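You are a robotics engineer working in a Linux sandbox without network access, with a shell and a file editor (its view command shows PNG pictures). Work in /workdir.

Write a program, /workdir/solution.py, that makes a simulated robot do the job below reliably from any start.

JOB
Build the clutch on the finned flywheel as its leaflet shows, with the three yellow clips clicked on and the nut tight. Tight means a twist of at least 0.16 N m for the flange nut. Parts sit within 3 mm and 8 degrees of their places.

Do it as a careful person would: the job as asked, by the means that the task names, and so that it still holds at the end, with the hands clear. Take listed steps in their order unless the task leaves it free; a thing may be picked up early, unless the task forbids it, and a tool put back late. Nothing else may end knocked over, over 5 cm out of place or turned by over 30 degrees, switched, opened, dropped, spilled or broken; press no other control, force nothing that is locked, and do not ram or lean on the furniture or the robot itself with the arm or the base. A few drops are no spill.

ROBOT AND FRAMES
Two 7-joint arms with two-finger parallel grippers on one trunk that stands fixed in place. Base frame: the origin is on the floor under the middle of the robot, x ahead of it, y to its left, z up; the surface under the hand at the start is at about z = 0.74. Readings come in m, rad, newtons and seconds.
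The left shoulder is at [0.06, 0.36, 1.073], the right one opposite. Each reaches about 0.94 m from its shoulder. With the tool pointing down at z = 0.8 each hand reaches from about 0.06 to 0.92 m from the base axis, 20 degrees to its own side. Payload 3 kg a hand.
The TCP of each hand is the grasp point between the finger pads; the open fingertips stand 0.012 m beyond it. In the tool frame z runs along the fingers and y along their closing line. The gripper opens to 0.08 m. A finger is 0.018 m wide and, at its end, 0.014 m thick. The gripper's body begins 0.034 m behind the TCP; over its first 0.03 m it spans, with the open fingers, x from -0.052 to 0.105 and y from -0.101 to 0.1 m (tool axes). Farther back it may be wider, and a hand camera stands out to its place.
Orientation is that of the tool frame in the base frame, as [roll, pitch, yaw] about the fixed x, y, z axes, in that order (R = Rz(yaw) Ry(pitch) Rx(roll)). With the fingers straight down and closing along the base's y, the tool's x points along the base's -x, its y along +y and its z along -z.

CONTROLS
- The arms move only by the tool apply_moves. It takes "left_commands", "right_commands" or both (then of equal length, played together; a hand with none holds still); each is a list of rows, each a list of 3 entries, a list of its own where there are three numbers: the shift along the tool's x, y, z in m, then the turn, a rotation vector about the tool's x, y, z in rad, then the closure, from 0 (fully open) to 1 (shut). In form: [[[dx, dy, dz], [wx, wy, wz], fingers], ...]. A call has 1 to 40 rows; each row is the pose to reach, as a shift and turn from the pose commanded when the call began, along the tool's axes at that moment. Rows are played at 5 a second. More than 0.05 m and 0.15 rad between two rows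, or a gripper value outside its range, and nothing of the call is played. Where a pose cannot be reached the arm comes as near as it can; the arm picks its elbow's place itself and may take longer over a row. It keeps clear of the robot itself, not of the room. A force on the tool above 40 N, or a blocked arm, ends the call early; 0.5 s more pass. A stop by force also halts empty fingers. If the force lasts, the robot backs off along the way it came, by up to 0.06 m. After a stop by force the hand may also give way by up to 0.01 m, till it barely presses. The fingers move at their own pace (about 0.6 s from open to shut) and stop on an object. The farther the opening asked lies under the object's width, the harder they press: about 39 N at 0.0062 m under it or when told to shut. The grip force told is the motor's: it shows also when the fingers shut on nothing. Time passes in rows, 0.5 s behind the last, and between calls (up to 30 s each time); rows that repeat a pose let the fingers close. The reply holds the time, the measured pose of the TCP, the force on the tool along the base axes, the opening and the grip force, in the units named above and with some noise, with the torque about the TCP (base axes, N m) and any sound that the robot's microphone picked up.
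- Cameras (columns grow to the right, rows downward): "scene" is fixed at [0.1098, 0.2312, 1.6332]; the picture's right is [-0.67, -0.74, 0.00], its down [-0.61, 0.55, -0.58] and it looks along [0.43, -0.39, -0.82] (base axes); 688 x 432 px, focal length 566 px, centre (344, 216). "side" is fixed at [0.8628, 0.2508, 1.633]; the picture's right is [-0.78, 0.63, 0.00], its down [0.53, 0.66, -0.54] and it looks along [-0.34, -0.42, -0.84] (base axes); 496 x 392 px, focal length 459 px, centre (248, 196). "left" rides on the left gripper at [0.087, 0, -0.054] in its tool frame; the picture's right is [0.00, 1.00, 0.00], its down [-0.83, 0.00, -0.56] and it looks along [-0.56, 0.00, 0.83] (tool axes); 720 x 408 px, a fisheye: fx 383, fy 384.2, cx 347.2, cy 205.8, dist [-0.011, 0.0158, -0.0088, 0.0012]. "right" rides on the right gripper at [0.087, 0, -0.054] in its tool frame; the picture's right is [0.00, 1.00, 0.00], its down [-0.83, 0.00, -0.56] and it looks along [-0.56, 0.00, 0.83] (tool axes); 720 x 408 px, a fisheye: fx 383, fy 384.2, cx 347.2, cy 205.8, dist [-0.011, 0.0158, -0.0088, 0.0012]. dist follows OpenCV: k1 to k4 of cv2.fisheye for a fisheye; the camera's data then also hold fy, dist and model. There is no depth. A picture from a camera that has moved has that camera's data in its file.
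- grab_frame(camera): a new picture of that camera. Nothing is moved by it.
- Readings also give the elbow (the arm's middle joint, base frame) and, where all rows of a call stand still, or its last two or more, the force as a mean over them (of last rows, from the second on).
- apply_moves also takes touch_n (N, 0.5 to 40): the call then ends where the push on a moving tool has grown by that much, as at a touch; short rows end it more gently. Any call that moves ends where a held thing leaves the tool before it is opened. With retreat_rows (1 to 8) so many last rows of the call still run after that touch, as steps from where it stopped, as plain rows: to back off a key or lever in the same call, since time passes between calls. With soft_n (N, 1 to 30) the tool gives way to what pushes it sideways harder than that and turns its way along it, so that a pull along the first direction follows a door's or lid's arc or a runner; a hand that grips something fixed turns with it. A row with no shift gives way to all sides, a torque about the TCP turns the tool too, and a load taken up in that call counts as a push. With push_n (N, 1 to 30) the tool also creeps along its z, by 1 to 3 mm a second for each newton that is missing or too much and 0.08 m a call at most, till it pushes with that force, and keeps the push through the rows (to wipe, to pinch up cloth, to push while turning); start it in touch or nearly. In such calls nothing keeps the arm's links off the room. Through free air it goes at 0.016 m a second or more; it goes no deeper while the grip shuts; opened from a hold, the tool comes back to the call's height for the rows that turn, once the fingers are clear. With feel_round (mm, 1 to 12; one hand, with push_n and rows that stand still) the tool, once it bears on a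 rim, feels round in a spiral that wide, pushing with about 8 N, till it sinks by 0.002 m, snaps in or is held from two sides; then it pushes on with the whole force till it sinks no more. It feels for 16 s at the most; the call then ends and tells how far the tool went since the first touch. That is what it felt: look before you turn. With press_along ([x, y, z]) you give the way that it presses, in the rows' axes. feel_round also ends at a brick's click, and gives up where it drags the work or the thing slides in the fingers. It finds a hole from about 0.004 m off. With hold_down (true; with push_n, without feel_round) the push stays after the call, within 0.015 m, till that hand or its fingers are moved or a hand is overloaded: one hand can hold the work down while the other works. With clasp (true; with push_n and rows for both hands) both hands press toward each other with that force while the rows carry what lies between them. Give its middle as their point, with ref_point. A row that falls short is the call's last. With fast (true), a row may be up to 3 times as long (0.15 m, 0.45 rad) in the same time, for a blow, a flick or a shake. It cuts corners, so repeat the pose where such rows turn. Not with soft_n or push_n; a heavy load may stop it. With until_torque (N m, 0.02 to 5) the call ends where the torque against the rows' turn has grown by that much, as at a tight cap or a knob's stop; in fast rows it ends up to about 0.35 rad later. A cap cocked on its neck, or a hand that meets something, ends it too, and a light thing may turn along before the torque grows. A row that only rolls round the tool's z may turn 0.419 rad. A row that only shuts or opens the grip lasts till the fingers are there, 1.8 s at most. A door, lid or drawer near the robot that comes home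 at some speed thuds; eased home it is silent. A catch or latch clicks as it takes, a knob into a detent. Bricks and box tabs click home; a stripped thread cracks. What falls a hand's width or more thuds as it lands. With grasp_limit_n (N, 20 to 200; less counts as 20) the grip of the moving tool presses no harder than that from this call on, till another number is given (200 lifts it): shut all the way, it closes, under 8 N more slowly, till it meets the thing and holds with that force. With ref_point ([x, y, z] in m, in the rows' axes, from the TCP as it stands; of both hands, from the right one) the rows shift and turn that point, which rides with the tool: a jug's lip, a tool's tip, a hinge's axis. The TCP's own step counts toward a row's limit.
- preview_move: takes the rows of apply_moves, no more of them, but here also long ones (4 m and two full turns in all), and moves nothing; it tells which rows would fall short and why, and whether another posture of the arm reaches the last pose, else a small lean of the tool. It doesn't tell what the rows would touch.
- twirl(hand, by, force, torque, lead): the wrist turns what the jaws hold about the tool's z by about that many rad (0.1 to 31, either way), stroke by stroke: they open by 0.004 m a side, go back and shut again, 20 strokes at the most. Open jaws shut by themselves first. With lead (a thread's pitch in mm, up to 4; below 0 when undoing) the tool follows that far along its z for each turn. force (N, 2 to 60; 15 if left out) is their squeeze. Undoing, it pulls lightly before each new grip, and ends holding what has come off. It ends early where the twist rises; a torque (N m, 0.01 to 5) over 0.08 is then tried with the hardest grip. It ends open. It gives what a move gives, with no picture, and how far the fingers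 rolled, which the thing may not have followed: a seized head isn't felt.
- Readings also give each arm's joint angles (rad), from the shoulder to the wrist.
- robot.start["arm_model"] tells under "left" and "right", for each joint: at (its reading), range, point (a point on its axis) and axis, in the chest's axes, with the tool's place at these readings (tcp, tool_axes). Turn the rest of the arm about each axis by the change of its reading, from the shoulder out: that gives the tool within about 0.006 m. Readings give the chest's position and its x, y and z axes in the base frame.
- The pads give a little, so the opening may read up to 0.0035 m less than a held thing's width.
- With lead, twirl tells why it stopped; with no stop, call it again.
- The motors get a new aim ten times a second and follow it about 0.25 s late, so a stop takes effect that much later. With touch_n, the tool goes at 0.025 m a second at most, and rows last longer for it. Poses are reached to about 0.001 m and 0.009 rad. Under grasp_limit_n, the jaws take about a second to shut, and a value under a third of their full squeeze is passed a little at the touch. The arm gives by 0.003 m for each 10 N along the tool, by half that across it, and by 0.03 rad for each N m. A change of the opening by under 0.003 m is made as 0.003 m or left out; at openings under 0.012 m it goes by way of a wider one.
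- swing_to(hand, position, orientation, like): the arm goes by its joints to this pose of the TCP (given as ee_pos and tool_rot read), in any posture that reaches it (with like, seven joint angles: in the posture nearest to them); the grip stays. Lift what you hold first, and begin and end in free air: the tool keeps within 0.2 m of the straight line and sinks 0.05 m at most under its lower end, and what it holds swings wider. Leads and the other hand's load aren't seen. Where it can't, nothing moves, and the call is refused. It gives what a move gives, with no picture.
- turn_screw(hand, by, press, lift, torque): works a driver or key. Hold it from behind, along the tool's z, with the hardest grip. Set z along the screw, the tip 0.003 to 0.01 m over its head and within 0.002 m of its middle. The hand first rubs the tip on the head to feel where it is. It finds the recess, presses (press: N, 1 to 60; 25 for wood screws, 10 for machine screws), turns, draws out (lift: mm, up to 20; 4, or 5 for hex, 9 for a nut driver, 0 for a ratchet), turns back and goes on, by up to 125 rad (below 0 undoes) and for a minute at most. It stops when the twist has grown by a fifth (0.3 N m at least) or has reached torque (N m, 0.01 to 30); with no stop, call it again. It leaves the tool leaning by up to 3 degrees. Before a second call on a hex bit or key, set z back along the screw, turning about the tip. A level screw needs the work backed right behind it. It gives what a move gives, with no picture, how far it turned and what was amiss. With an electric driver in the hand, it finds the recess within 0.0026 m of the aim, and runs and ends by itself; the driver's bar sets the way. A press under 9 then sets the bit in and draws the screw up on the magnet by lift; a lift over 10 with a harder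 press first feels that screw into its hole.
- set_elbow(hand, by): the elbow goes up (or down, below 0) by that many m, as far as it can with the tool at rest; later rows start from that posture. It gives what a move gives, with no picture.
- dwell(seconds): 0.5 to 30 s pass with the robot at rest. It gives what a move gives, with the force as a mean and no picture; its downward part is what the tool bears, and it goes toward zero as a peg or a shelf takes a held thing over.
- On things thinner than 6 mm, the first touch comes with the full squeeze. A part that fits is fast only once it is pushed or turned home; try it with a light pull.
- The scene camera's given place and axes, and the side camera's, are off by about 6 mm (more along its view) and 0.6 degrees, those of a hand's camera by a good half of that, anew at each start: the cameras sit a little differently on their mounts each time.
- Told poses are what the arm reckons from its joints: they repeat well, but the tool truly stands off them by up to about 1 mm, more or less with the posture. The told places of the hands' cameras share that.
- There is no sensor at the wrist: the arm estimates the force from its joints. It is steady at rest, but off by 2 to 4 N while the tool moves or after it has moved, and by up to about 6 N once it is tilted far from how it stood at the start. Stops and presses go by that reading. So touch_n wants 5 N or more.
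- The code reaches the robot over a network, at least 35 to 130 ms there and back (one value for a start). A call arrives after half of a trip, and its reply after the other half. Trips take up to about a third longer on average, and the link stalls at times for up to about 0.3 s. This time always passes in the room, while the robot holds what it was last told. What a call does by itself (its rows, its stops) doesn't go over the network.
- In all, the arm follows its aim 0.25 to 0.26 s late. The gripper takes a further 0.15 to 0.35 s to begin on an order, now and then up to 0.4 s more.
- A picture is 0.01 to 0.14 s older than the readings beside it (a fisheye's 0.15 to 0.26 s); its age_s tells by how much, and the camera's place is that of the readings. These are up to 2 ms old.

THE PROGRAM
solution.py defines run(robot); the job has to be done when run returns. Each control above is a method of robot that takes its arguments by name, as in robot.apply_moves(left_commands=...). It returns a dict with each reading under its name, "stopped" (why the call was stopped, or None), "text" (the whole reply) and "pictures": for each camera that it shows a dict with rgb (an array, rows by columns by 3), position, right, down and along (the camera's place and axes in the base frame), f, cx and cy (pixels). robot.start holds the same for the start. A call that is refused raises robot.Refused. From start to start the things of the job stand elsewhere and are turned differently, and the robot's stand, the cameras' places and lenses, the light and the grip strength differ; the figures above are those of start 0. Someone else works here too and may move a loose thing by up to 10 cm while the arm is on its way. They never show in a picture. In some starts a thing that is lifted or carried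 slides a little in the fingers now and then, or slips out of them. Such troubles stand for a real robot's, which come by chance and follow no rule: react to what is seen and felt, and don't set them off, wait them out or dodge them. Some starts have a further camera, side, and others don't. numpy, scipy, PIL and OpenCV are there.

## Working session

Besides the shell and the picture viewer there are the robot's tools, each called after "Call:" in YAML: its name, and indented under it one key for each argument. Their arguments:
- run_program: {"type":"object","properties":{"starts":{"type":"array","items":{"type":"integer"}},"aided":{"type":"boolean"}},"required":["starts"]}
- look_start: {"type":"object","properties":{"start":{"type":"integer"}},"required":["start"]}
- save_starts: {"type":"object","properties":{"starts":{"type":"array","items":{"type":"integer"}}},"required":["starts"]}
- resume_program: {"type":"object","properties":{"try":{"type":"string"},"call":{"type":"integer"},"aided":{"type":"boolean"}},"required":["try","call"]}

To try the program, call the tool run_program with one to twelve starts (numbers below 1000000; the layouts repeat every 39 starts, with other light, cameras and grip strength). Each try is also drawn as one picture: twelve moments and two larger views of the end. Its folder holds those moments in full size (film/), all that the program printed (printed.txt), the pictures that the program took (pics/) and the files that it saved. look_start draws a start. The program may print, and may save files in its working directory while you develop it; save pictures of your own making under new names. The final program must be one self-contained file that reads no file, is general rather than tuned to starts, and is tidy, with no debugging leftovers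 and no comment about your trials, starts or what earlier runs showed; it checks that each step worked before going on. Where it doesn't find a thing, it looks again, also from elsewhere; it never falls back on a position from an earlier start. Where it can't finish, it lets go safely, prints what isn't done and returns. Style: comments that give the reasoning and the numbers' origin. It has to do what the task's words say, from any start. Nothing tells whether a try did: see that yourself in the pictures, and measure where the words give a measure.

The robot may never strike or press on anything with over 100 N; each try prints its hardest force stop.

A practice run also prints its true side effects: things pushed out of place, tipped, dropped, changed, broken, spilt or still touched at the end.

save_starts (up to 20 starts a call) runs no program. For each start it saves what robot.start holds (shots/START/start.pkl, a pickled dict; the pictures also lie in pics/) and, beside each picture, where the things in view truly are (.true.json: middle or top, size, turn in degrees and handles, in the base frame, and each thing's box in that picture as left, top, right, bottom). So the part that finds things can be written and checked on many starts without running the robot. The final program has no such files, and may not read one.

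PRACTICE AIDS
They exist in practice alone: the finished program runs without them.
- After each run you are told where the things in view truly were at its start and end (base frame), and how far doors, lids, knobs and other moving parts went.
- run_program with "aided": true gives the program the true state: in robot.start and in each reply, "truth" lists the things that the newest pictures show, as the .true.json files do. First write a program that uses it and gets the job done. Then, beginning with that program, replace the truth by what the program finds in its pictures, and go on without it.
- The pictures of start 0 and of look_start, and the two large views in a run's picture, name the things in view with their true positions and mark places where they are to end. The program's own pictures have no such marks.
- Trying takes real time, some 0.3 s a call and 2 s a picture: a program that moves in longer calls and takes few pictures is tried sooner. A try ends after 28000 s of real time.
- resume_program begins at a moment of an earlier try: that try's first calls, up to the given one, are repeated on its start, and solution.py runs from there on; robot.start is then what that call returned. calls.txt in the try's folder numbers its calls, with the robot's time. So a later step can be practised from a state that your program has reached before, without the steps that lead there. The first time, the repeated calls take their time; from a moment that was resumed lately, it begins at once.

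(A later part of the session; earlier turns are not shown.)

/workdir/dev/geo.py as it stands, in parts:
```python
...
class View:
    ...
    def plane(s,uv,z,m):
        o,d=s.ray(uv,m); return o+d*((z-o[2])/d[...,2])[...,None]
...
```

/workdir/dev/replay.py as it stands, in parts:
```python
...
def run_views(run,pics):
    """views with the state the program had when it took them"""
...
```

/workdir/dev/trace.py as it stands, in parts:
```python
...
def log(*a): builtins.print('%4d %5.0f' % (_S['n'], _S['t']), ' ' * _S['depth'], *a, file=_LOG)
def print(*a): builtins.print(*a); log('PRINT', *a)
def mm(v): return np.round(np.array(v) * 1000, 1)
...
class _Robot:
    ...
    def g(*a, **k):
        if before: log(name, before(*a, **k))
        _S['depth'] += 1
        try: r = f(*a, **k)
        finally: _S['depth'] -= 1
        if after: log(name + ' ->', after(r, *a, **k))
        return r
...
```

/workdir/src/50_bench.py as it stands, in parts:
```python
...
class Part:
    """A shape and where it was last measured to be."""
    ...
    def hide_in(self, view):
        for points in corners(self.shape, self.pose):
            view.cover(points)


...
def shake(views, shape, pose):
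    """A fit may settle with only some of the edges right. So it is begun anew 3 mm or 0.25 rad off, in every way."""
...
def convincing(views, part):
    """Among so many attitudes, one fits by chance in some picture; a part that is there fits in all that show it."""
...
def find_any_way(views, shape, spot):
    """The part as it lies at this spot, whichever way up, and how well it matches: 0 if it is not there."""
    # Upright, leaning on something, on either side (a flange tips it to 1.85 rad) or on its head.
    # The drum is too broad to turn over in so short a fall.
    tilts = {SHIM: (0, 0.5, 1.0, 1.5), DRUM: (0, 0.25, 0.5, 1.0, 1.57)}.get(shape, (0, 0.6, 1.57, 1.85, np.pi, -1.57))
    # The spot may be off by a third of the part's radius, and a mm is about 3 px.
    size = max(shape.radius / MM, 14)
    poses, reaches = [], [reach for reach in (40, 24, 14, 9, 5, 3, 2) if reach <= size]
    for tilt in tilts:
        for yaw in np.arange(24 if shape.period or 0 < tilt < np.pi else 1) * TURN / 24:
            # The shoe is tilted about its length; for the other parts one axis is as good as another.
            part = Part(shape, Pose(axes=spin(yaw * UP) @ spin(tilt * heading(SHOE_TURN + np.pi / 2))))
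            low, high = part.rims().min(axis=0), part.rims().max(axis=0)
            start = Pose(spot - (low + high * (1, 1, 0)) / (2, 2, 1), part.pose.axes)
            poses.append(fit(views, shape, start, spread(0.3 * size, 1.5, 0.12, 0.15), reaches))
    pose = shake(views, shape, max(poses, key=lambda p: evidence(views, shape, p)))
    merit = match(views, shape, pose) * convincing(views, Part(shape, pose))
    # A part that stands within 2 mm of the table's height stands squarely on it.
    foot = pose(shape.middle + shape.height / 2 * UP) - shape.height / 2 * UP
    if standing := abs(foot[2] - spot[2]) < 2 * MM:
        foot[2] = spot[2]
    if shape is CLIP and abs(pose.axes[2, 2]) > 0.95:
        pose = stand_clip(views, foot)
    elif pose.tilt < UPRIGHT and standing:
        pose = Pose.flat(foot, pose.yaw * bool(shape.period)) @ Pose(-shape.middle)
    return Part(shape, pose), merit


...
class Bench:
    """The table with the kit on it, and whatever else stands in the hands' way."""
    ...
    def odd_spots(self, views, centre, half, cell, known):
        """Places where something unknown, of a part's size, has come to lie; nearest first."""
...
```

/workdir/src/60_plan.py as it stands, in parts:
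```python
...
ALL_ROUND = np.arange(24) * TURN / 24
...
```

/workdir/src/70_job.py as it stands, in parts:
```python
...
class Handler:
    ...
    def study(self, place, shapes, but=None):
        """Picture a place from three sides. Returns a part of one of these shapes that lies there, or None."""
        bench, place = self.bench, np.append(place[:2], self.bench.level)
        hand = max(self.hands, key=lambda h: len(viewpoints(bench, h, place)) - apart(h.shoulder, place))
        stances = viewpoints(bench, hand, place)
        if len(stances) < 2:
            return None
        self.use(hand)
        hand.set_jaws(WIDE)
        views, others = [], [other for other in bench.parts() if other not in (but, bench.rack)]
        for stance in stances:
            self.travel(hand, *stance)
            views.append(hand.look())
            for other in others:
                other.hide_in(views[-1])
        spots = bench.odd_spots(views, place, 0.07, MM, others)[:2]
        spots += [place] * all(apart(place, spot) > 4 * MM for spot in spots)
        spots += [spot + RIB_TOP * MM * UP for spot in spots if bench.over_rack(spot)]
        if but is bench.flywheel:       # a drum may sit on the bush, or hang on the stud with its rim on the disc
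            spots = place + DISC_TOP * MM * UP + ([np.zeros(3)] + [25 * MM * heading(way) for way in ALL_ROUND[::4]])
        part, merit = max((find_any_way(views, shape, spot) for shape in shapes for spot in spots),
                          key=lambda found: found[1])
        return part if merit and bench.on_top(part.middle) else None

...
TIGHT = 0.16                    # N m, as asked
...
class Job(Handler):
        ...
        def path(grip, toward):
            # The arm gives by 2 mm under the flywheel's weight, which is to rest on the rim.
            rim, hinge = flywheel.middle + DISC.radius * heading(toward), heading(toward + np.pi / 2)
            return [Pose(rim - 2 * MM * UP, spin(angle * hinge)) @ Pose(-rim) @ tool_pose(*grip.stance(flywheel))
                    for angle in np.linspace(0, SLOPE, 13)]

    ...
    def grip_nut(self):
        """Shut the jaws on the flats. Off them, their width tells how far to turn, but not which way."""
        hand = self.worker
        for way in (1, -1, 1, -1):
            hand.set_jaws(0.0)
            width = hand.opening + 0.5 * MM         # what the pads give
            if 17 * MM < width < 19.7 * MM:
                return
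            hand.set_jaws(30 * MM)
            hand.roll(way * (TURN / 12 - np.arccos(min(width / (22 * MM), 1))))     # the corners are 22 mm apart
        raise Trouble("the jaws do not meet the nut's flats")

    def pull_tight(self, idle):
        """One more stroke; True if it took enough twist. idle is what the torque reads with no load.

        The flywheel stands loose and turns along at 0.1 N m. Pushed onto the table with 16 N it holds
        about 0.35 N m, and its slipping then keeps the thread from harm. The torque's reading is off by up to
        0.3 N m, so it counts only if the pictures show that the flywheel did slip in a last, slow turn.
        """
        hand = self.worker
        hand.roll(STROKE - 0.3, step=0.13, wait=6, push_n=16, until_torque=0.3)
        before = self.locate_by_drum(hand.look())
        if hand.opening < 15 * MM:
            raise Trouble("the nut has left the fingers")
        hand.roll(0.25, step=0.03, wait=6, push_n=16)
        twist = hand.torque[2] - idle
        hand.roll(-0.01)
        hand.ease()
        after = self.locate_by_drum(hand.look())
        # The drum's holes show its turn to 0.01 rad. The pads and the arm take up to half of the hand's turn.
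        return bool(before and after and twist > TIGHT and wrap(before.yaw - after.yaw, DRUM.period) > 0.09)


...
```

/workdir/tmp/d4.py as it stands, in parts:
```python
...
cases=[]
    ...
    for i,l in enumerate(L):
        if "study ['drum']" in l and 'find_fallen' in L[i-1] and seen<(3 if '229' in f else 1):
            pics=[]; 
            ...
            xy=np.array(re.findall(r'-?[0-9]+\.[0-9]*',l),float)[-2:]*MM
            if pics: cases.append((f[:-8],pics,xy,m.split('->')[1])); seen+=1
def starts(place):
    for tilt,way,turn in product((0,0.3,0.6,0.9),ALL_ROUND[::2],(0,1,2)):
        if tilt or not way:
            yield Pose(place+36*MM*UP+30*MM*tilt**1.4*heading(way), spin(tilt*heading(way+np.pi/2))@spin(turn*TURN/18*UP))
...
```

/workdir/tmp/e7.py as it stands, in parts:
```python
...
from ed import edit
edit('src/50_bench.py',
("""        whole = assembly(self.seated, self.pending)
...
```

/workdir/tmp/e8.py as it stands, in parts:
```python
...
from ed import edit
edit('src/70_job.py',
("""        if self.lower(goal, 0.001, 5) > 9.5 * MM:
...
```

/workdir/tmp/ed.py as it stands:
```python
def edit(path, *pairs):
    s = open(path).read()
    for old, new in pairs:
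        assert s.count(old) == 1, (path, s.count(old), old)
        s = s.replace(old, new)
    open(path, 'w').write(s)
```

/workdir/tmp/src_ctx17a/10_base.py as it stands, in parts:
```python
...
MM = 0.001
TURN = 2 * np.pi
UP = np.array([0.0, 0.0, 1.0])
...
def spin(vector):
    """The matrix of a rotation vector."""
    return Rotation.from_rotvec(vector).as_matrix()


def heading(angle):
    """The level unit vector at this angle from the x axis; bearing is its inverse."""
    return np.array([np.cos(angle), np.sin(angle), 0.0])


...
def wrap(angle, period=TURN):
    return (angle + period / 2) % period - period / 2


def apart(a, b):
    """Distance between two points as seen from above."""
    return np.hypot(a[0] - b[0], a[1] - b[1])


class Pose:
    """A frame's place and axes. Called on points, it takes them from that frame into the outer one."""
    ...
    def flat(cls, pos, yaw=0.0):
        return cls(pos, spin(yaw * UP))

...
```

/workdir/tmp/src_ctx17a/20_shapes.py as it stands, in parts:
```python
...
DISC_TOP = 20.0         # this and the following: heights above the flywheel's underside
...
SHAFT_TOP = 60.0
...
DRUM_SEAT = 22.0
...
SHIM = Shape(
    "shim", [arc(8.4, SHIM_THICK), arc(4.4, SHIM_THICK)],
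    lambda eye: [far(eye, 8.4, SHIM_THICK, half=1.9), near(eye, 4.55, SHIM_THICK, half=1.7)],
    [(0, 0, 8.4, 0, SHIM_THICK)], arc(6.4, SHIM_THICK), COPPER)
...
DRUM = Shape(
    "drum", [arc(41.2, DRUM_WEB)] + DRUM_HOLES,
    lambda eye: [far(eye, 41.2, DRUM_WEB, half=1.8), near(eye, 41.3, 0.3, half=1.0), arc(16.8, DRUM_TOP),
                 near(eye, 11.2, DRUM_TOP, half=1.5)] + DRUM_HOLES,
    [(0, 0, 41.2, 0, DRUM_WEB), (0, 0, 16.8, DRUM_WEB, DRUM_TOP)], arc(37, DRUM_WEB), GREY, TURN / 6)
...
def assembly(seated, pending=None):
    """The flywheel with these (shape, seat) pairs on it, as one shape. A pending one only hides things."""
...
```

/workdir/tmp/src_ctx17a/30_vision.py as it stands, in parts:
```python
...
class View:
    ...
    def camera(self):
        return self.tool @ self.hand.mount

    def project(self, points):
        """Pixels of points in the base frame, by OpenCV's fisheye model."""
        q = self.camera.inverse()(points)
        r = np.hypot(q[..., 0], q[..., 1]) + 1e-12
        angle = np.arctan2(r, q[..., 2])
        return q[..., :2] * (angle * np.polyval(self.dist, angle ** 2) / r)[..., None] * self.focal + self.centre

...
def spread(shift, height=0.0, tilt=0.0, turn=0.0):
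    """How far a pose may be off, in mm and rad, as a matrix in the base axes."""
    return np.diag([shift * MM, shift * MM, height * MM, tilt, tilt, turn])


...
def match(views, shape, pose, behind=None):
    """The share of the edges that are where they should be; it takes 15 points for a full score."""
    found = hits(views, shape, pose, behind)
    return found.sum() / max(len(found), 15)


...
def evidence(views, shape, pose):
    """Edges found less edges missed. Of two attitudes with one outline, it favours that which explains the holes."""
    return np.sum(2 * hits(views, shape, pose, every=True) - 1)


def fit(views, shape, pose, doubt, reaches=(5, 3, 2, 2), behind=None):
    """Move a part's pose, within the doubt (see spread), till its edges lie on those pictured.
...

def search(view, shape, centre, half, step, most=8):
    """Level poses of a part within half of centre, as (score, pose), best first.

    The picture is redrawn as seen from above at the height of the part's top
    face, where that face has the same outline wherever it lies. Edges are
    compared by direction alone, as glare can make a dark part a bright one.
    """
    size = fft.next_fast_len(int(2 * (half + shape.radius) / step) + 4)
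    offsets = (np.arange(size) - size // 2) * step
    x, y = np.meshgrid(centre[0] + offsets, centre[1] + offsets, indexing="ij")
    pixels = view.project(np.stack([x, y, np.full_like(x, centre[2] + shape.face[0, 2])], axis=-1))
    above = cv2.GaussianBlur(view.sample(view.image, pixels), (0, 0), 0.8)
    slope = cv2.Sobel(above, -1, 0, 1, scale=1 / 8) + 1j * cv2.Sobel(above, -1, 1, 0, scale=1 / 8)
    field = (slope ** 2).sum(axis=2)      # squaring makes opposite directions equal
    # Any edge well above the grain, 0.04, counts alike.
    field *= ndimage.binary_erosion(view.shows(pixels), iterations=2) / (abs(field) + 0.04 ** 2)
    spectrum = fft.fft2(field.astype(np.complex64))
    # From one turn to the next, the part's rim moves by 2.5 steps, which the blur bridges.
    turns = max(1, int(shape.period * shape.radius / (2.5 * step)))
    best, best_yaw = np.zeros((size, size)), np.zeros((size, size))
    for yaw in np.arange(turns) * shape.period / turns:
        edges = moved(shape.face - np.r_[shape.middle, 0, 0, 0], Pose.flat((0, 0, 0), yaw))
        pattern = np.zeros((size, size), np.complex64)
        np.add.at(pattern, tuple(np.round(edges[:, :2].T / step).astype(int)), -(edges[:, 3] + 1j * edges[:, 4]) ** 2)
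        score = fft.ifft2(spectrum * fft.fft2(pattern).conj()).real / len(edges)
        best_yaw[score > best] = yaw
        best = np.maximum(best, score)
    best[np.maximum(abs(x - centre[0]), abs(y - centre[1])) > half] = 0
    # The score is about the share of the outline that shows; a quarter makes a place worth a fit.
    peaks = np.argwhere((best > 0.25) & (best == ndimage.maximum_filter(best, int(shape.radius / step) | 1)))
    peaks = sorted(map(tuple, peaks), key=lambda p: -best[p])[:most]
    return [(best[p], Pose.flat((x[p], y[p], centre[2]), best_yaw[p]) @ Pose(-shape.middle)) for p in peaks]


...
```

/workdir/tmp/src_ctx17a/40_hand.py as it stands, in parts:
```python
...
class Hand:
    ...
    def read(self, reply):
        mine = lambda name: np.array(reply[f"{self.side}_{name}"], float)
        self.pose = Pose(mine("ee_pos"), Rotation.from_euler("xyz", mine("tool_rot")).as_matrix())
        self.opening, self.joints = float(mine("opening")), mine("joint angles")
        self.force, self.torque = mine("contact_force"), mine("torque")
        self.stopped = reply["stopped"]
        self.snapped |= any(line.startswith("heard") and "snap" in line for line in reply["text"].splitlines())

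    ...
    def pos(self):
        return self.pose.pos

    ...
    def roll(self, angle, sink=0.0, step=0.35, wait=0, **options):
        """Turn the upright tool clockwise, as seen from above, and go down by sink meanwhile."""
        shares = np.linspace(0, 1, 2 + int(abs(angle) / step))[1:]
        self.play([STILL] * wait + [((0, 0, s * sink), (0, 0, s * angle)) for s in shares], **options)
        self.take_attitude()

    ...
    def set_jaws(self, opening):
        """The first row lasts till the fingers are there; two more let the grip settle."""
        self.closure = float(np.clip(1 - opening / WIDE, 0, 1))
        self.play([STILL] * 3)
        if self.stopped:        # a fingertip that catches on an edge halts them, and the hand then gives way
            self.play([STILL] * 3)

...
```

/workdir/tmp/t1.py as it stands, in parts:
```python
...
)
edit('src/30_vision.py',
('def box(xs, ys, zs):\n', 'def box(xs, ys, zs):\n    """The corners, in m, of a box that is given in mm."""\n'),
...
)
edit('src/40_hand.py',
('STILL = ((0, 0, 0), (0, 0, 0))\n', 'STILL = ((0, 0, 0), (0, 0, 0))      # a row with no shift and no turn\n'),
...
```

```bash
cd /workdir && cat > tmp/e1.py <<'EOF'
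import sys; sys.path.insert(0,'tmp'); from ed import edit
edit('src/30_vision.py',
('''def search(view, shape, centre, half, step, most=8):
    """Level poses of a part within half of centre, as (score, pose), best first.
''','''def search(view, shape, centre, half, step, most=8, slant=np.eye(3)):
    """Poses of a part within half of centre, as (score, pose), best first. It lies level, or slants as these axes do.
'''),
('''    x, y = np.meshgrid(centre[0] + offsets, centre[1] + offsets, indexing="ij")
    pixels = view.project(np.stack([x, y, np.full_like(x, centre[2] + shape.face[0, 2])], axis=-1))
''','''    (x, y), plane = np.meshgrid(offsets, offsets, indexing="ij"), Pose(centre, slant)
    pixels = view.project(plane(np.stack([x, y, np.full_like(x, shape.face[0, 2])], axis=-1)))
'''),
('''abs(x - centre[0]), abs(y - centre[1])''','''abs(x), abs(y)'''),
('''Pose.flat((x[p], y[p], centre[2]), best_yaw[p])''','''plane @ Pose.flat((x[p], y[p], 0), best_yaw[p])'''))
EOF
python3 tmp/e1.py; sed -n '/^class Pose/,/^def tool_axes/p' src/10_base.py; python3 - <<'EOF'
s=open('tmp/d4.py').read()
a=s.index('def starts'); 
s=s[:a]+'''
def starts(vs,place):
    for tilt,way in product((0,0.3,0.6,0.9),ALL_ROUND):
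      for h in ((22,30,38) if not tilt else (39,)):
        if tilt or not way:
            st=Pose(place,spin(tilt*heading(way)))@Pose(h*MM*UP)
            for v in sorted(vs,key=lambda v:v.camera.axes[:,2]@st.axes[:,2])[:NV]:
                for sc,p in search(v,DRUM,st.pos,0.02,STEP*MM,1,st.axes): yield sc,p
NV,STEP=1,1.5
for run,pics,xy,res in cases:
    if 'None' in res and not any(k in run for k in ('229','197','195','200')): continue
    vs=run_views(run,pics)
    place=np.append(xy,vs[0].d['level']); t=time.time()
    ss=sorted(starts(vs,place),key=lambda s:-s[0])
    ps=[fit(vs,DRUM,s,spread(4,4,0.12,0.15),(14,9,5,3,2)) for _,s in ss]
    if not ps: print(run,'none'); continue
    ev=[evidence(vs,DRUM,p) for p in ps]
    p=shake(vs,DRUM,max(ps,key=lambda p:evidence(vs,DRUM,p)))
    print(run[5:],len(ss),'%.2f'%ss[0][0],'off %.0f z %.0f t%.2f m%.2f'%(apart(p.pos,place)/MM,(p.pos[2]-0.74)/MM,p.tilt,match(vs,DRUM,p)),convincing(vs,Part(DRUM,p)),np.array(ev[:10]).astype(int),sum(np.array(ev)>0),'%.0fs'%(time.time()-t),'| was',res[6:48],flush=True)
'''
open('tmp/d5.py','w').write(s)
EOF
python3 tmp/d5.py
```

```text
class Pose:
    """A frame's place and axes. Called on points, it takes them from that frame into the outer one."""

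    def __init__(self, pos=(0, 0, 0), axes=np.eye(3)):
        self.pos = np.array(pos, float)
        self.axes = axes

    @classmethod
    def flat(cls, pos, yaw=0.0):
        return cls(pos, spin(yaw * UP))

    def __call__(self, points):
        return np.asarray(points, float) @ self.axes.T + self.pos

    def __matmul__(self, other):
        return Pose(self(other.pos), self.axes @ other.axes)

    def inverse(self):
        return Pose(-self.pos @ self.axes, self.axes.T)

    def nudged(self, step):
        """Shifted by step[:3] and turned about its own origin by step[3:]."""
        return Pose(self.pos + step[:3], spin(step[3:]) @ self.axes)

    @property
    def yaw(self):
        return bearing(self.axes[:, 0])

    @property
    def tilt(self):
        return np.arccos(np.clip(self.axes[2, 2], -1, 1))


def tool_axes(yaw, lean=0.0):
061_start179 11 0.42 off 31 z 29 t0.30 m0.21 False [-478 -438 -442 -521 -440 -412 -439 -509 -513 -457] 0 1s | was [ 632.4 -215.8   34. ] y-115.1 t2.87 ax [-
064_start179 12 0.31 off 22 z 21 t0.08 m0.25 False [-453 -369 -415 -429 -540 -440 -479 -428 -421 -387] 0 1s | was [ 626.1 -214.9   11.2] y136.3 t0.28 ax [ 0
067_start190 25 0.45 off 28 z 39 t1.01 m0.24 False [-494 -434 -528 -518 -456 -496 -507 -486 -510 -471] 0 1s | was [495.4 -54.   31.7] y-162.8 t0.90 ax [ 0.1
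068_start195 51 0.75 off 2 z 40 t0.29 m0.90 True [ 575  581  575  581  581  579 -241 -396 -406 -439] 7 2s | was 
068_start197 51 0.52 off 33 z 32 t0.88 m0.77 True [ 275  -57 -333 -356 -329 -369 -518 -240 -491 -316] 1 2s | was 
068_start200 51 0.57 off 2 z 34 t0.07 m0.93 True [ 631 -350  633 -336 -349 -427 -379 -367 -333 -396] 2 3s | was 
071_start202 59 0.77 off 17 z 37 t0.60 m0.89 True [ 502  504  502 -202 -149 -143 -225 -281 -373 -404] 3 3s | was [ 637.7 -147.1   36.5] y-119.3 t0.60 ax [ 
071_start206 50 0.78 off 4 z 35 t0.04 m0.94 True [ 649  649 -513 -497 -461 -400 -460 -383 -453 -476] 2 2s | was [ 716.7 -224.6   35.1] y59.4 t0.04 ax [-0.
072_start210 41 0.53 off 29 z 39 t0.28 m0.95 True [-427 -425 -354 -440 -385 -384 -385 -469 -271 -444] 1 2s | was [460.1 -77.5  39.3] y22.8 t0.28 ax [0.1  0
072_start211 50 0.60 off 4 z 36 t0.07 m0.93 True [ 628 -458 -398 -441 -412 -439 -439 -438 -450 -411] 1 3s | was [ 625.2 -102.4   36.5] y-161.9 t0.07 ax [-
072_start212 51 0.76 off 4 z 40 t0.28 m0.93 True [ 592  594  596  592  594  592  590 -298 -309 -410] 7 3s | was [ 579.8 -147.9   39.6] y61.4 t0.28 ax [-0.
072_start217 52 0.79 off 5 z 40 t0.29 m0.94 True [ 626  628  626 -351 -280 -427 -376 -348 -441 -457] 3 3s | was [690.3   8.3  39.6] y-92.5 t0.29 ax [ 0.25
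073_start217 51 0.77 off 6 z 40 t0.29 m0.95 True [ 645  647  647 -269 -421  649 -437 -375 -439 -445] 4 3s | was [690.4   8.1  39.8] y-92.7 t0.29 ax [ 0.25
074_start229 53 0.77 off 20 z 36 t0.59 m0.86 True [ 477  479  473 -266 -252 -288 -390 -357 -340 -256] 3 3s | was 
074_start229 51 0.77 off 20 z 36 t0.59 m0.88 True [ 499  497  495 -323 -355 -300 -344 -330 -350 -222] 5 2s | was 
074_start229 54 0.76 off 20 z 36 t0.59 m0.88 True [ 499  499  503 -297 -338 -276 -346 -339 -342 -238] 3 3s | was 
```

```bash
cd /workdir && cat > tmp/e1.py <<'EOF'
import sys; sys.path.insert(0,'tmp'); from ed import edit
edit('src/50_bench.py',
('''    tilts = {SHIM: (0, 0.5, 1.0, 1.5), DRUM: (0, 0.25, 0.5, 1.0, 1.57)}.get(shape, (0, 0.6, 1.57, 1.85, np.pi, -1.57))
    # The spot may be off by a third of the part's radius, and a mm is about 3 px.
    size = max(shape.radius / MM, 14)
    poses, reaches = [], [reach for reach in (40, 24, 14, 9, 5, 3, 2) if reach <= size]
    for tilt in tilts:
''','''    tilts = {SHIM: np.arange(4) * 0.5, DRUM: np.arange(6) * 0.3}.get(shape, (0, 0.6, 1.57, 1.85, np.pi, -1.57))
    starts = []
    for tilt in tilts:
'''),
('''            start = Pose(spot - (low + high * (1, 1, 0)) / (2, 2, 1), part.pose.axes)
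            poses.append(fit(views, shape, start, spread(0.3 * size, 1.5, 0.12, 0.15), reaches))
    pose = shake(''','''            starts.append(Pose(spot - (low + high * (1, 1, 0)) / (2, 2, 1), part.pose.axes))
    # The spot may be off by a third of the part's radius, and a mm is about 3 px.
    size = max(shape.radius / MM, 14)
    reaches = [reach for reach in (40, 24, 14, 9, 5, 3, 2) if reach <= size]
    poses = [fit(views, shape, start, spread(0.3 * size, 1.5, 0.12, 0.15), reaches) for start in starts]
    if shape is DRUM:
        # From so far off, a fit is easily led astray. So its web is also sought, in the picture that faces that best.
        webs = [web for start in starts
                for web in search(min(views, key=lambda view: view.camera.axes[:, 2] @ start.axes[:, 2]),
                                  DRUM, start.pos, 0.04, 1.5 * MM, 1, start.axes)]
        poses += [fit(views, DRUM, start, spread(4, 4, 0.12, 0.15), reaches[2:])
                  for _, start in sorted(webs, key=lambda web: -web[0])[:12]]
    pose = shake('''))
edit('src/70_job.py',
('''        if but is bench.flywheel:       # a drum may sit on the bush, or hang on the stud with its rim on the disc
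            spots = place + DISC_TOP * MM * UP + ([np.zeros(3)] + [25 * MM * heading(way) for way in ALL_ROUND[::4]])
''','''        if but is bench.flywheel:       # a drum may stick anywhere on the bush, or hang on the stud
            spots = [place + height * MM * UP for height in np.arange(DRUM_SEAT, SHAFT_TOP, 8)]
'''))
s=open('tmp/d4.py').read()
s=s[:s.index('def starts')].replace("and 'find_fallen' in L[i-1] and seen<(3 if '229' in f else 1)","and seen<2").replace("m.split('->')[1]))","m.split('->')[1],'find_fallen' in L[i-1]))")+'''
for run,pics,xy,res,onfw in cases[int(sys.argv[1])::2]:
    if 'None' in res and not (onfw and any(k in run for k in ('229','197','195','200'))): continue
    vs=run_views(run,pics); b=Bench(); b.level=vs[0].d['level']
    place=np.append(xy,b.level); t=time.time()
    if onfw: spots=[place + height * MM * UP for height in np.arange(DRUM_SEAT, SHAFT_TOP, 8)]
    else:
        others=[Part(assembly(vs[0].seated),vs[0].fw)]+[p for p in vs[0].loose if p.shape is not DRUM]
        for v in vs:
            for o in others: o.hide_in(v)
        spots=b.odd_spots(vs,place,0.07,MM,others)[:2]+[place]
    r=[find_any_way(vs,DRUM,s) for s in spots]; p=max(r,key=lambda x:x[1])[0].pose
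    print(run[5:],onfw,'off %.0f z %.0f t%.2f'%(apart(p.pos,place)/MM,(p.pos[2]-0.74)/MM,p.tilt),[round(float(x[1]),2) for x in r],'%.0fs'%(time.time()-t),'| was',res[6:48],flush=True)
'''
open('tmp/d5.py','w').write(s)
EOF
python3 tmp/e1.py; awk 'length>120' src/*.py; python3 tmp/d5.py 0 & python3 tmp/d5.py 1; wait
```

```text
061_start179 True off 10 z 11 t0.28 [0.93, 0.0, 0.0, 0.0, 0.0] 41s | was [ 632.8 -215.6   34.5] y-114.5 t2.88 ax [-
061_start179 True off 11 z 11 t0.28 [0.91, 0.0, 0.0, 0.0, 0.0] 41s | was [ 632.4 -215.8   34. ] y-115.1 t2.87 ax [-
064_start179 False off 0 z 11 t0.27 [0.86, 0.86] 16s | was [ 626.1 -214.8   11.2] y77.4 t0.27 ax [ 0.
064_start179 True off 11 z 11 t0.28 [0.92, 0.0, 0.0, 0.0, 0.0] 37s | was [ 626.1 -214.9   11.2] y136.3 t0.28 ax [ 0
067_start190 True off 29 z 32 t0.89 [0.88, 0.0, 0.0, 0.0, 0.0] 39s | was [495.4 -54.1  31.6] y-105.9 t0.90 ax [ 0.1
068_start196 False off 9 z 11 t0.28 [0.9, 0.9] 14s | was [ 601.3 -155.5   11. ] y23.8 t0.28 ax [-0.
067_start190 True off 29 z 32 t0.90 [0.87, 0.0, 0.0, 0.0, 0.0] 37s | was [495.4 -54.   31.7] y-162.8 t0.90 ax [ 0.1
068_start197 False off 30 z 33 t0.89 [0.91, 0.0, 0.91] 18s | was [ 491.8 -181.    32.5] y-102.6 t0.89 ax [ 
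068_start198 False off 11 z 9 t0.21 [0.94, 0.94, 0.94] 25s | was [623.3  34.    9. ] y170.8 t0.21 ax [0.19 
068_start195 True off 2 z 40 t0.29 [0.9, 0.9, 0.9, 0.9, 0.0] 40s | was 
068_start197 True off 22 z 86 t1.88 [0.0, 0.0, 0.0, 0.0, 0.0] 37s | was 
071_start206 True off 4 z 35 t0.04 [0.95, 0.96, 0.96, 0.96, 0.0] 39s | was [ 716.7 -224.6   35.1] y59.4 t0.04 ax [-0.
072_start211 True off 4 z 36 t0.07 [0.93, 0.93, 0.93, 0.93, 0.0] 39s | was [ 625.2 -102.4   36.5] y-161.9 t0.07 ax [-
068_start200 True off 2 z 34 t0.07 [0.93, 0.94, 0.93, 0.93, 0.0] 39s | was 
071_start202 True off 17 z 37 t0.60 [0.89, 0.9, 0.9, 0.0, 0.0] 38s | was [ 637.7 -147.1   36.5] y-119.3 t0.60 ax [ 
072_start212 True off 4 z 40 t0.28 [0.93, 0.93, 0.93, 0.93, 0.0] 40s | was [ 579.8 -147.9   39.6] y61.4 t0.28 ax [-0.
072_start215 False off 1 z -0 t0.00 [0.97, 0.97] 17s | was [490.2  58.8  -0. ] y60.5 t0.00 ax [0. 0. 
072_start210 True off 29 z 39 t0.28 [0.95, 0.0, 0.0, 0.0, 0.0] 36s | was [460.1 -77.5  39.3] y22.8 t0.28 ax [0.1  0
072_start217 True off 4 z 40 t0.29 [0.94, 0.94, 0.94, 0.94, 0.93] 40s | was [690.4   8.4  39.7] y-92.6 t0.29 ax [ 0.25
072_start211 True off 3 z 36 t0.07 [0.92, 0.92, 0.92, 0.92, 0.0] 38s | was [ 625.2 -102.7   36.5] y-162.1 t0.07 ax [-
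073_start217 False off 4 z 1 t0.00 [0.97, 0.97, 0.97] 25s | was [412.7  57.7   0.9] y87.2 t0.00 ax [-0.  0
072_start212 True off 2 z 39 t0.28 [0.93, 0.93, 0.93, 0.93, 0.0] 38s | was [ 579.7 -148.    39.4] y61.5 t0.28 ax [-0.
072_start214 False off 22 z 23 t0.58 [0.93, 0.0, 0.93] 18s | was [656.7 142.2  22.9] y-177.1 t0.58 ax [-0.5
072_start217 True off 5 z 40 t0.29 [0.94, 0.94, 0.94, 0.94, 0.0] 39s | was [690.3   8.3  39.6] y-92.5 t0.29 ax [ 0.25
073_start217 True off 6 z 40 t0.29 [0.95, 0.95, 0.95, 0.95, 0.0] 39s | was [690.4   8.1  39.8] y-92.7 t0.29 ax [ 0.25
074_start229 True off 20 z 36 t0.59 [0.0, 0.88, 0.87, 0.0, 0.0] 38s | was 
```

```bash
cd /workdir && f=runs/074_start222/log.txt; grep "pull_tight\|push_n': 16\|locate_by_drum\|PRINT" $f | awk '$1>560' | cut -c1-120 | head -70
```

```text
 563   751    pull_tight -0.03
 564   760     . r [ 678.1 -178.6   79.2] o18.6 g25 F [-3.2, -1.7, 16.1] Tz 0.05 e-205 {'push_n': 16, 'until_torque': 0.
 566   761     locate_by_drum -> [ 679.  -179.3    0.1] y35.6 t0.00
 567   765     . r [ 678.5 -178.5   79. ] o18.6 g25 F [-6.2, -1.8, 18.0] Tz 0.05 e-198 {'push_n': 16} 
 571   768     locate_by_drum -> [ 679.3 -179.3    0.1] y35.6 t0.00
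 571   768    pull_tight -> False
 577   777    pull_tight -0.03
 578   781     . r [ 681.9 -178.6   77.8] o19.7 g25 F [0.1, -2.7, 1.4] Tz 0.11 e-297 {'push_n': 16, 'until_torque': 0.3}
 580   782     locate_by_drum -> [ 681.4 -178.3   -0. ] y28.9 t0.00
 581   786     . r [ 683.7 -179.5   77.4] o20.9 g25 F [-0.3, -4.9, 14.8] Tz 0.24 e-290 {'push_n': 16} 
 585   789     locate_by_drum -> [ 682.2 -177.2   -0. ] y26.9 t0.00
 585   789    pull_tight -> False
 602   811  PRINT Setback 1: the jaws do not meet the nut's flats.
 788  1076   locate_by_drum -> [ 682.6 -176.8   -0.5] y87.3 t0.00
 794  1089   pull_tight 0.06
 795  1092    . r [ 684.4 -175.    77.4] o19.7 g25 F [0.1, 1.0, 0.4] Tz 0.37 e-290 {'push_n': 16, 'until_torque': 0.3} [
 797  1093    locate_by_drum -> [ 684.5 -175.6    0. ] y71.4 t0.00
 798  1097    . r [ 687.6 -174.7   77.4] o19.7 g25 F [0.0, 0.2, 16.4] Tz 0.28 e-284 {'push_n': 16} 
 802  1100    locate_by_drum -> [ 687.4 -175.3    0. ] y59.1 t0.00
 802  1100   pull_tight -> True
 805  1104  PRINT The clutch is built.
```

```bash
cd /workdir && cat > tmp/e1.py <<'EOF'
import sys; sys.path.insert(0,'tmp'); from ed import edit
edit('src/70_job.py',
('''        for way in (1, -1, 1, -1):
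            hand.set_jaws(0.0)
            width = hand.opening + 0.5 * MM         # what the pads give
            if 17 * MM < width < 19.7 * MM:
                return
            hand.set_jaws(30 * MM)
            hand.roll(way * (TURN / 12 - np.arccos(min(width / (22 * MM), 1))))     # the corners are 22 mm apart
''','''        for way in (1, -1, -1, 1, 1, -1):
            hand.set_jaws(0.0)
            width = hand.opening / MM + 0.5         # what the pads give
            if 17 < width < 19.7:
                return
            hand.set_jaws(30 * MM)
            hand.roll(way * np.interp(width, (19, 21, 21.4), (0, 0.25, 0.5)))       # its corners are rounded
'''),
('''        0.3 N m, so it counts only if the pictures show that the flywheel did slip in a last, slow turn.
        """
        hand = self.worker
''','''        0.3 N m, so it counts only if the pictures show that the flywheel did slip in a last, slow turn,
        or if the nut has pried the jaws apart: for a millimetre, that takes their squeeze times 8.5 mm.
        """
        hand, width = self.worker, self.worker.opening
'''),
('''        twist = hand.torque[2] - idle
''','''        twist = hand.torque[2] - idle
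        pried = hand.opening > width + MM and hand.squeeze * 8.5 * MM > TIGHT
'''),
('''        return bool(before and after and twist > TIGHT and wrap(before.yaw - after.yaw, DRUM.period) > 0.09)
''','''        slipped = bool(before and after) and wrap(before.yaw - after.yaw, DRUM.period) > 0.09
        return twist > TIGHT and (slipped or pried)
'''))
edit('src/40_hand.py',
('''        self.force, self.torque = mine("contact_force"), mine("torque")
''','''        self.force, self.torque, self.squeeze = mine("contact_force"), mine("torque"), mine("grasp_force")
'''))
edit('src/50_bench.py',("DRUM, start.pos, 0.04, 1.5 * MM, 1, start.axes)]","DRUM, start.pos, 0.04, 1.5 * MM, 2, start.axes)]"),("-web[0])[:12]]","-web[0])[:20]]"))
EOF
python3 tmp/e1.py; f=runs/074_start229/log.txt; for k in 2 3; do n=$(grep "Setback $k" $f | awk '{print $1}'); grep -v "route ->\|swing" $f | awk -v n=$n '($1>=n-12 && $1<=n)' | cut -c1-150 | tail -16; done; grep "take shoe" $f | cut -c1-150; grep -h -o " g[0-9]* F" runs/074*/log.txt | sort | uniq -c | awk '$1>50' | tr '\n' ' '; grep -c "closed to" runs/0[5-7]*/log.txt | grep -v ":0"
```

```text
 312   381     look -> pic 76 yaw 0.40 lean 0.00
 312   381     measure_flywheel -> [489.5 -25.6  -0.2] y110.3 t0.00 m0.75
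 312   381    find_on_seat -> shoe [-0.1  0.1 -0.7] y0.7 t0.01 m0.91 
 312   381  mount ======== shoe
 312   381   examine shoe [797.4 179.3  -0.3] y-61.6 t0.00 left yaw -0.52 lean 0.15 feel 0
 316   389    look -> pic 77 yaw -0.51 lean 0.15
 316   389    locate -> True shoe [797.2 178.9  -0.3] y-61.5 t0.00 m0.97 
 316   389   fetch shoe
 316   389    take shoe [797.2 178.9  -0.3] y-61.5 t0.00 left yaw -0.52 lean 0.15 feel 0
 317   390     . l [814.1 174.   99.9] o59.8 g0 F [-0.2, 0.5, -1.1] Tz 0.22 e292  
 318   392     . l [820.9 169.1  49.5] o59.8 g0 F [0.2, 2.1, -0.1] Tz 0.15 e288  
 320   393     look -> pic 78 yaw -0.52 lean 0.15
 321   394     . l [821.6 168.7  40.2] o59.8 g0 F [-0.2, 0.8, -0.9] Tz 0.08 e286  
 322   396     . l [824.4 167.6  18.7] o59.8 g0 F [0.5, 0.2, -0.2] Tz 0.05 e286 {'touch_n': 8} 
 323   398     . l [824.3 167.7  18.7] o0.0 g34 F [-0.7, 0.5, 0.3] Tz 0.17 e286  
 323   398  PRINT Setback 2: the jaws closed to 0.0 mm on the shoe.
 368   458   locate -> True flywheel [489.3 -25.8  -0.4] y110.5 t0.00 m0.81 
 368   458  prepare -> right fw [489.3 -25.8  -0.4] y110.5 t0.00 m0.81 mount [ 3.8  2.9 -3.1]
 368   458  mount ======== shoe
 368   458   examine shoe [784.9 185.6  -0.3] y-35.2 t0.00 left yaw -3.20 lean -0.15 feel 0
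 372   467    look -> pic 92 yaw -3.20 lean -0.15
 372   467    locate -> True shoe [783.  185.9  -0.3] y-35.5 t0.00 m0.99 
 372   467   fetch shoe
 372   467    take shoe [783.  185.9  -0.3] y-35.5 t0.00 left yaw -3.20 lean -0.15 feel 0
 373   469     . l [802.2 188.  100.2] o60.1 g0 F [0.0, 0.7, 0.6] Tz 0.12 e293  
 374   470     . l [809.2 187.9  49. ] o60.1 g0 F [0.0, 0.3, -1.2] Tz 0.44 e292  
 376   471     look -> pic 93 yaw -3.20 lean -0.15
 377   472     . l [809.1 187.5  40. ] o60.1 g0 F [1.8, 0.9, 0.3] Tz -0.04 e292  
 378   473     . l [809.2 187.5  40.2] o60.1 g0 F [0.1, 0.5, 0.0] Tz 0.15 e292  
 379   474     . l [813.1 187.8  18.4] o60.1 g0 F [0.0, -0.4, -0.3] Tz 0.26 e291 {'touch_n': 8} 
 380   477     . l [813.2 187.9  18.5] o0.0 g32 F [0.3, 0.1, 0.6] Tz 0.11 e291  
 380   477  PRINT Setback 3: the jaws closed to 0.0 mm on the shoe.
 150   178    take shoe [432.  100.1  -0.3] y-99.2 t0.00 left yaw -1.17 lean 0.00 feel 0
 169   206   take shoe [ 543.4 -119.1   -0.3] y-156.3 t0.00 right yaw 0.97 lean 0.00 feel 0
 211   250    take shoe [715.4 113.2  -0.3] y-161.1 t0.00 left yaw 0.89 lean 0.00 feel 0
 263   318    take shoe [800.8 117.7  -0.3] y-161.1 t0.00 left yaw -0.44 lean 0.15 feel 0
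 283   350   take shoe [ 512.3 -158.3   -0.3] y4.5 t0.00 right yaw 0.64 lean 0.00 feel 0
 316   389    take shoe [797.2 178.9  -0.3] y-61.5 t0.00 left yaw -0.52 lean 0.15 feel 0
 372   467    take shoe [783.  185.9  -0.3] y-35.5 t0.00 left yaw -3.20 lean -0.15 feel 0
 429   545    take shoe [767.4 189.7  -0.3] y29.9 t0.00 left yaw 1.08 lean 0.00 feel 0
 447   575   take shoe [ 539.6 -119.6   -0.3] y-152.1 t0.00 right yaw 1.04 lean 0.00 feel 0
   3001  g0 F     133  g25 F      98  g29 F     112  g31 F     424  g34 F     142  g35 F     125  g37 F     139  g38 F     120  g39 F     116  g44 F     125  g45 F runs/050_start133/log.txt:1
runs/050_start151/log.txt:1
runs/056_start133/log.txt:5
runs/056_start155/log.txt:1
runs/061_start170/log.txt:1
runs/066_start182/log.txt:1
runs/067_start190/log.txt:1
runs/067_start191/log.txt:1
runs/068_start194/log.txt:1
runs/072_start217/log.txt:2
runs/074_start229/log.txt:2
```

```bash
cd /workdir && cat > tmp/a2.py <<'EOF'
import glob,re,collections
C=collections.Counter(); F=[]
for f in sorted(glob.glob('runs/0[5-7]*/log.txt')):
    if int(f[5:8])<56: continue
    L=open(f).read().split('\n')
    for i,l in enumerate(L):
        m=re.search(r' take shoe .* t([0-9.]+) .*lean (-?[0-9.]+)',l)
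        if not m or float(m[1])>0.1: continue
        prev=None; res='ok'; closed=None
        for k in L[i+1:i+60]:
            o=re.search(r' o([0-9.]+) g(\d+) ',k)
            if o and closed is None:
                if int(o[2])>10: closed=float(o[1])
                else: prev=float(o[1])
            if 'PRINT' in k: res=k.split('PRINT')[1].split(':')[-1][:32]; res=re.sub(r'[0-9.]+','',res); break
            if 'mount ====' in k: break
        if closed is None or 'INJECT' in res: continue
        kind='end' if 59<prev<61 else 'across' if 33<prev<35 else 'sweep' if prev>78 else 'rough'
        C[kind,float(m[2])!=0,res]+=1
for k in sorted(C): print(k,C[k])
EOF
python3 tmp/a2.py
```

```text
('across', False, 'ok') 28
('across', True, 'ok') 28
('end', False, ' Putting it back, as the shoe ha') 4
('end', False, ' reached clip') 1
('end', False, ' the shoe has left the fingers') 19
('end', False, ' the shoe would not go on') 2
('end', False, 'ok') 263
('end', True, ' the jaws closed to  mm on th') 5
('end', True, ' the shoe has left the fingers') 3
('end', True, 'ok') 14
('rough', False, ' the jaws closed to  mm on th') 1
('rough', False, 'ok') 1
```

```bash
cd /workdir && cat > tmp/a3.py <<'EOF'
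import glob,re,collections
C=collections.Counter(); N=collections.Counter()
for f in sorted(glob.glob('runs/0[5-7]*/log.txt')):
    if int(f[5:8])<56: continue
    L=open(f).read().split('\n')
    for i,l in enumerate(L):
        m=re.search(r' take (\w+) .* t([0-9.]+) .*lean (-?[0-9.]+)',l)
        if not m: continue
        seq=[]; res='ok'
        for k in L[i+1:i+70]:
            o=re.search(r'\s+(-?[0-9.]+) ?\] o([0-9.]+) g(\d+) ',k)
            if o and (seq or int(o[3])>10): seq.append((o[1],o[2],o[3]))
            if 'PRINT' in k: res=k; break
            if 'mount ====' in k or 'make_sure' in k: break
        if not seq or 'INJECT' in res: continue
        N[m[1]]+=1
        if 'left the' in res:
            C[m[1]]+=1
            if m[1]=='shoe': print(f[5:17],l.split()[0],m[2],m[3],' '.join('z%s:o%s/%s'%s for s in seq[:1]+seq[1:][-4:]),len(seq))
print({k:(C[k],N[k]) for k in N})
EOF
python3 tmp/a3.py
```

```text
056_start114 236 0.00 0.00 z17.3:o50.7/40 z33.:o50.7/40 z42.3:o0.0/0 3
056_start117 276 0.00 0.00 z17.2:o50.5/42 z32.5:o50.5/42 z47.4:o26.2/0 3
056_start117 389 0.00 0.00 z16.9:o50.5/42 z32.1:o50.5/42 z50.8:o0.0/28 3
056_start153 160 0.00 0.00 z17.7:o50.6/36 z32.8:o40.8/0 2
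056_start153 303 0.00 0.00 z17.9:o50.4/36 z33.3:o50.4/36 z27.3:o0.0/24 3
056_start155 222 0.00 -0.30 z19.2:o50.6/38 z34.2:o50.6/37 z43.8:o0.0/25 3
056_start156 262 0.00 0.00 z17.7:o50.7/31 z32.8:o50.7/31 z47.7:o4.4/0 3
058_start160 183 0.00 0.00 z16.7:o50.7/32 z32.1:o50.7/32 z49.6:o0.0/22 3
058_start168 154 0.00 0.00 z17.:o50.7/36 z32.5:o40.6/0 2
061_start174 182 0.00 0.00 z17.:o50.7/35 z32.2:o50.7/35 z26.5:o19.8/0 3
061_start178 198 0.00 0.00 z17.6:o50.7/37 z32.3:o50.7/37 z46.8:o50.7/37 z41.7:o2.2/0 4
061_start179 256 0.00 0.00 z17.4:o50.8/34 z32.7:o50.8/34 z47.2:o50.8/34 z48.7:o0.0/22 4
066_start184 827 1.57 -0.80 z16.4:o48.6/30 z24.2:o34.6/30 2
066_start184 973 1.57 -0.80 z16.3:o48.6/30 z144.9:o48.6/30 z104.8:o48.6/30 z38.6:o48.6/30 z18.7:o27.6/23 7
066_start186 406 0.00 0.00 z17.:o50.3/45 z31.:o50.3/45 z45.9:o30.3/0 3
067_start183 721 0.00 0.00 z17.4:o50.6/29 z32.9:o37.4/0 2
067_start183 782 0.00 0.00 z17.1:o50.6/29 z31.8:o50.6/29 z47.6:o24.2/0 3
067_start188 238 0.00 0.00 z17.7:o50.5/40 z32.9:o50.5/40 z61.2:o15.2/0 3
067_start190 147 0.00 0.00 z16.9:o50.6/31 z31.6:o40.8/0 2
067_start190 580 0.35 0.30 z21.2:o31.4/31 z35.6:o22.8/31 z37.1:o23.3/31 3
071_start207 240 0.00 0.00 z16.4:o50.6/34 z32.5:o40.6/0 2
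072_start216 335 0.00 0.00 z17.1:o50.5/42 z31.9:o50.5/42 z103.7:o21.4/0 3
072_start216 514 0.00 -0.15 z18.6:o50.2/42 z33.9:o50.2/42 z43.7:o40.3/0 3
074_start220 301 0.00 0.00 z16.4:o50.7/34 z30.9:o50.7/34 z27.:o40.6/0 3
074_start227 237 0.00 -0.15 z18.8:o50.4/38 z33.8:o50.4/38 z43.6:o40.5/0 3
{'shim': (10, 304), 'shoe': (25, 399), 'clip': (3, 300), 'bush': (1, 92), 'drum': (4, 91), 'nut': (11, 109), 'flywheel': (1, 69)}
```

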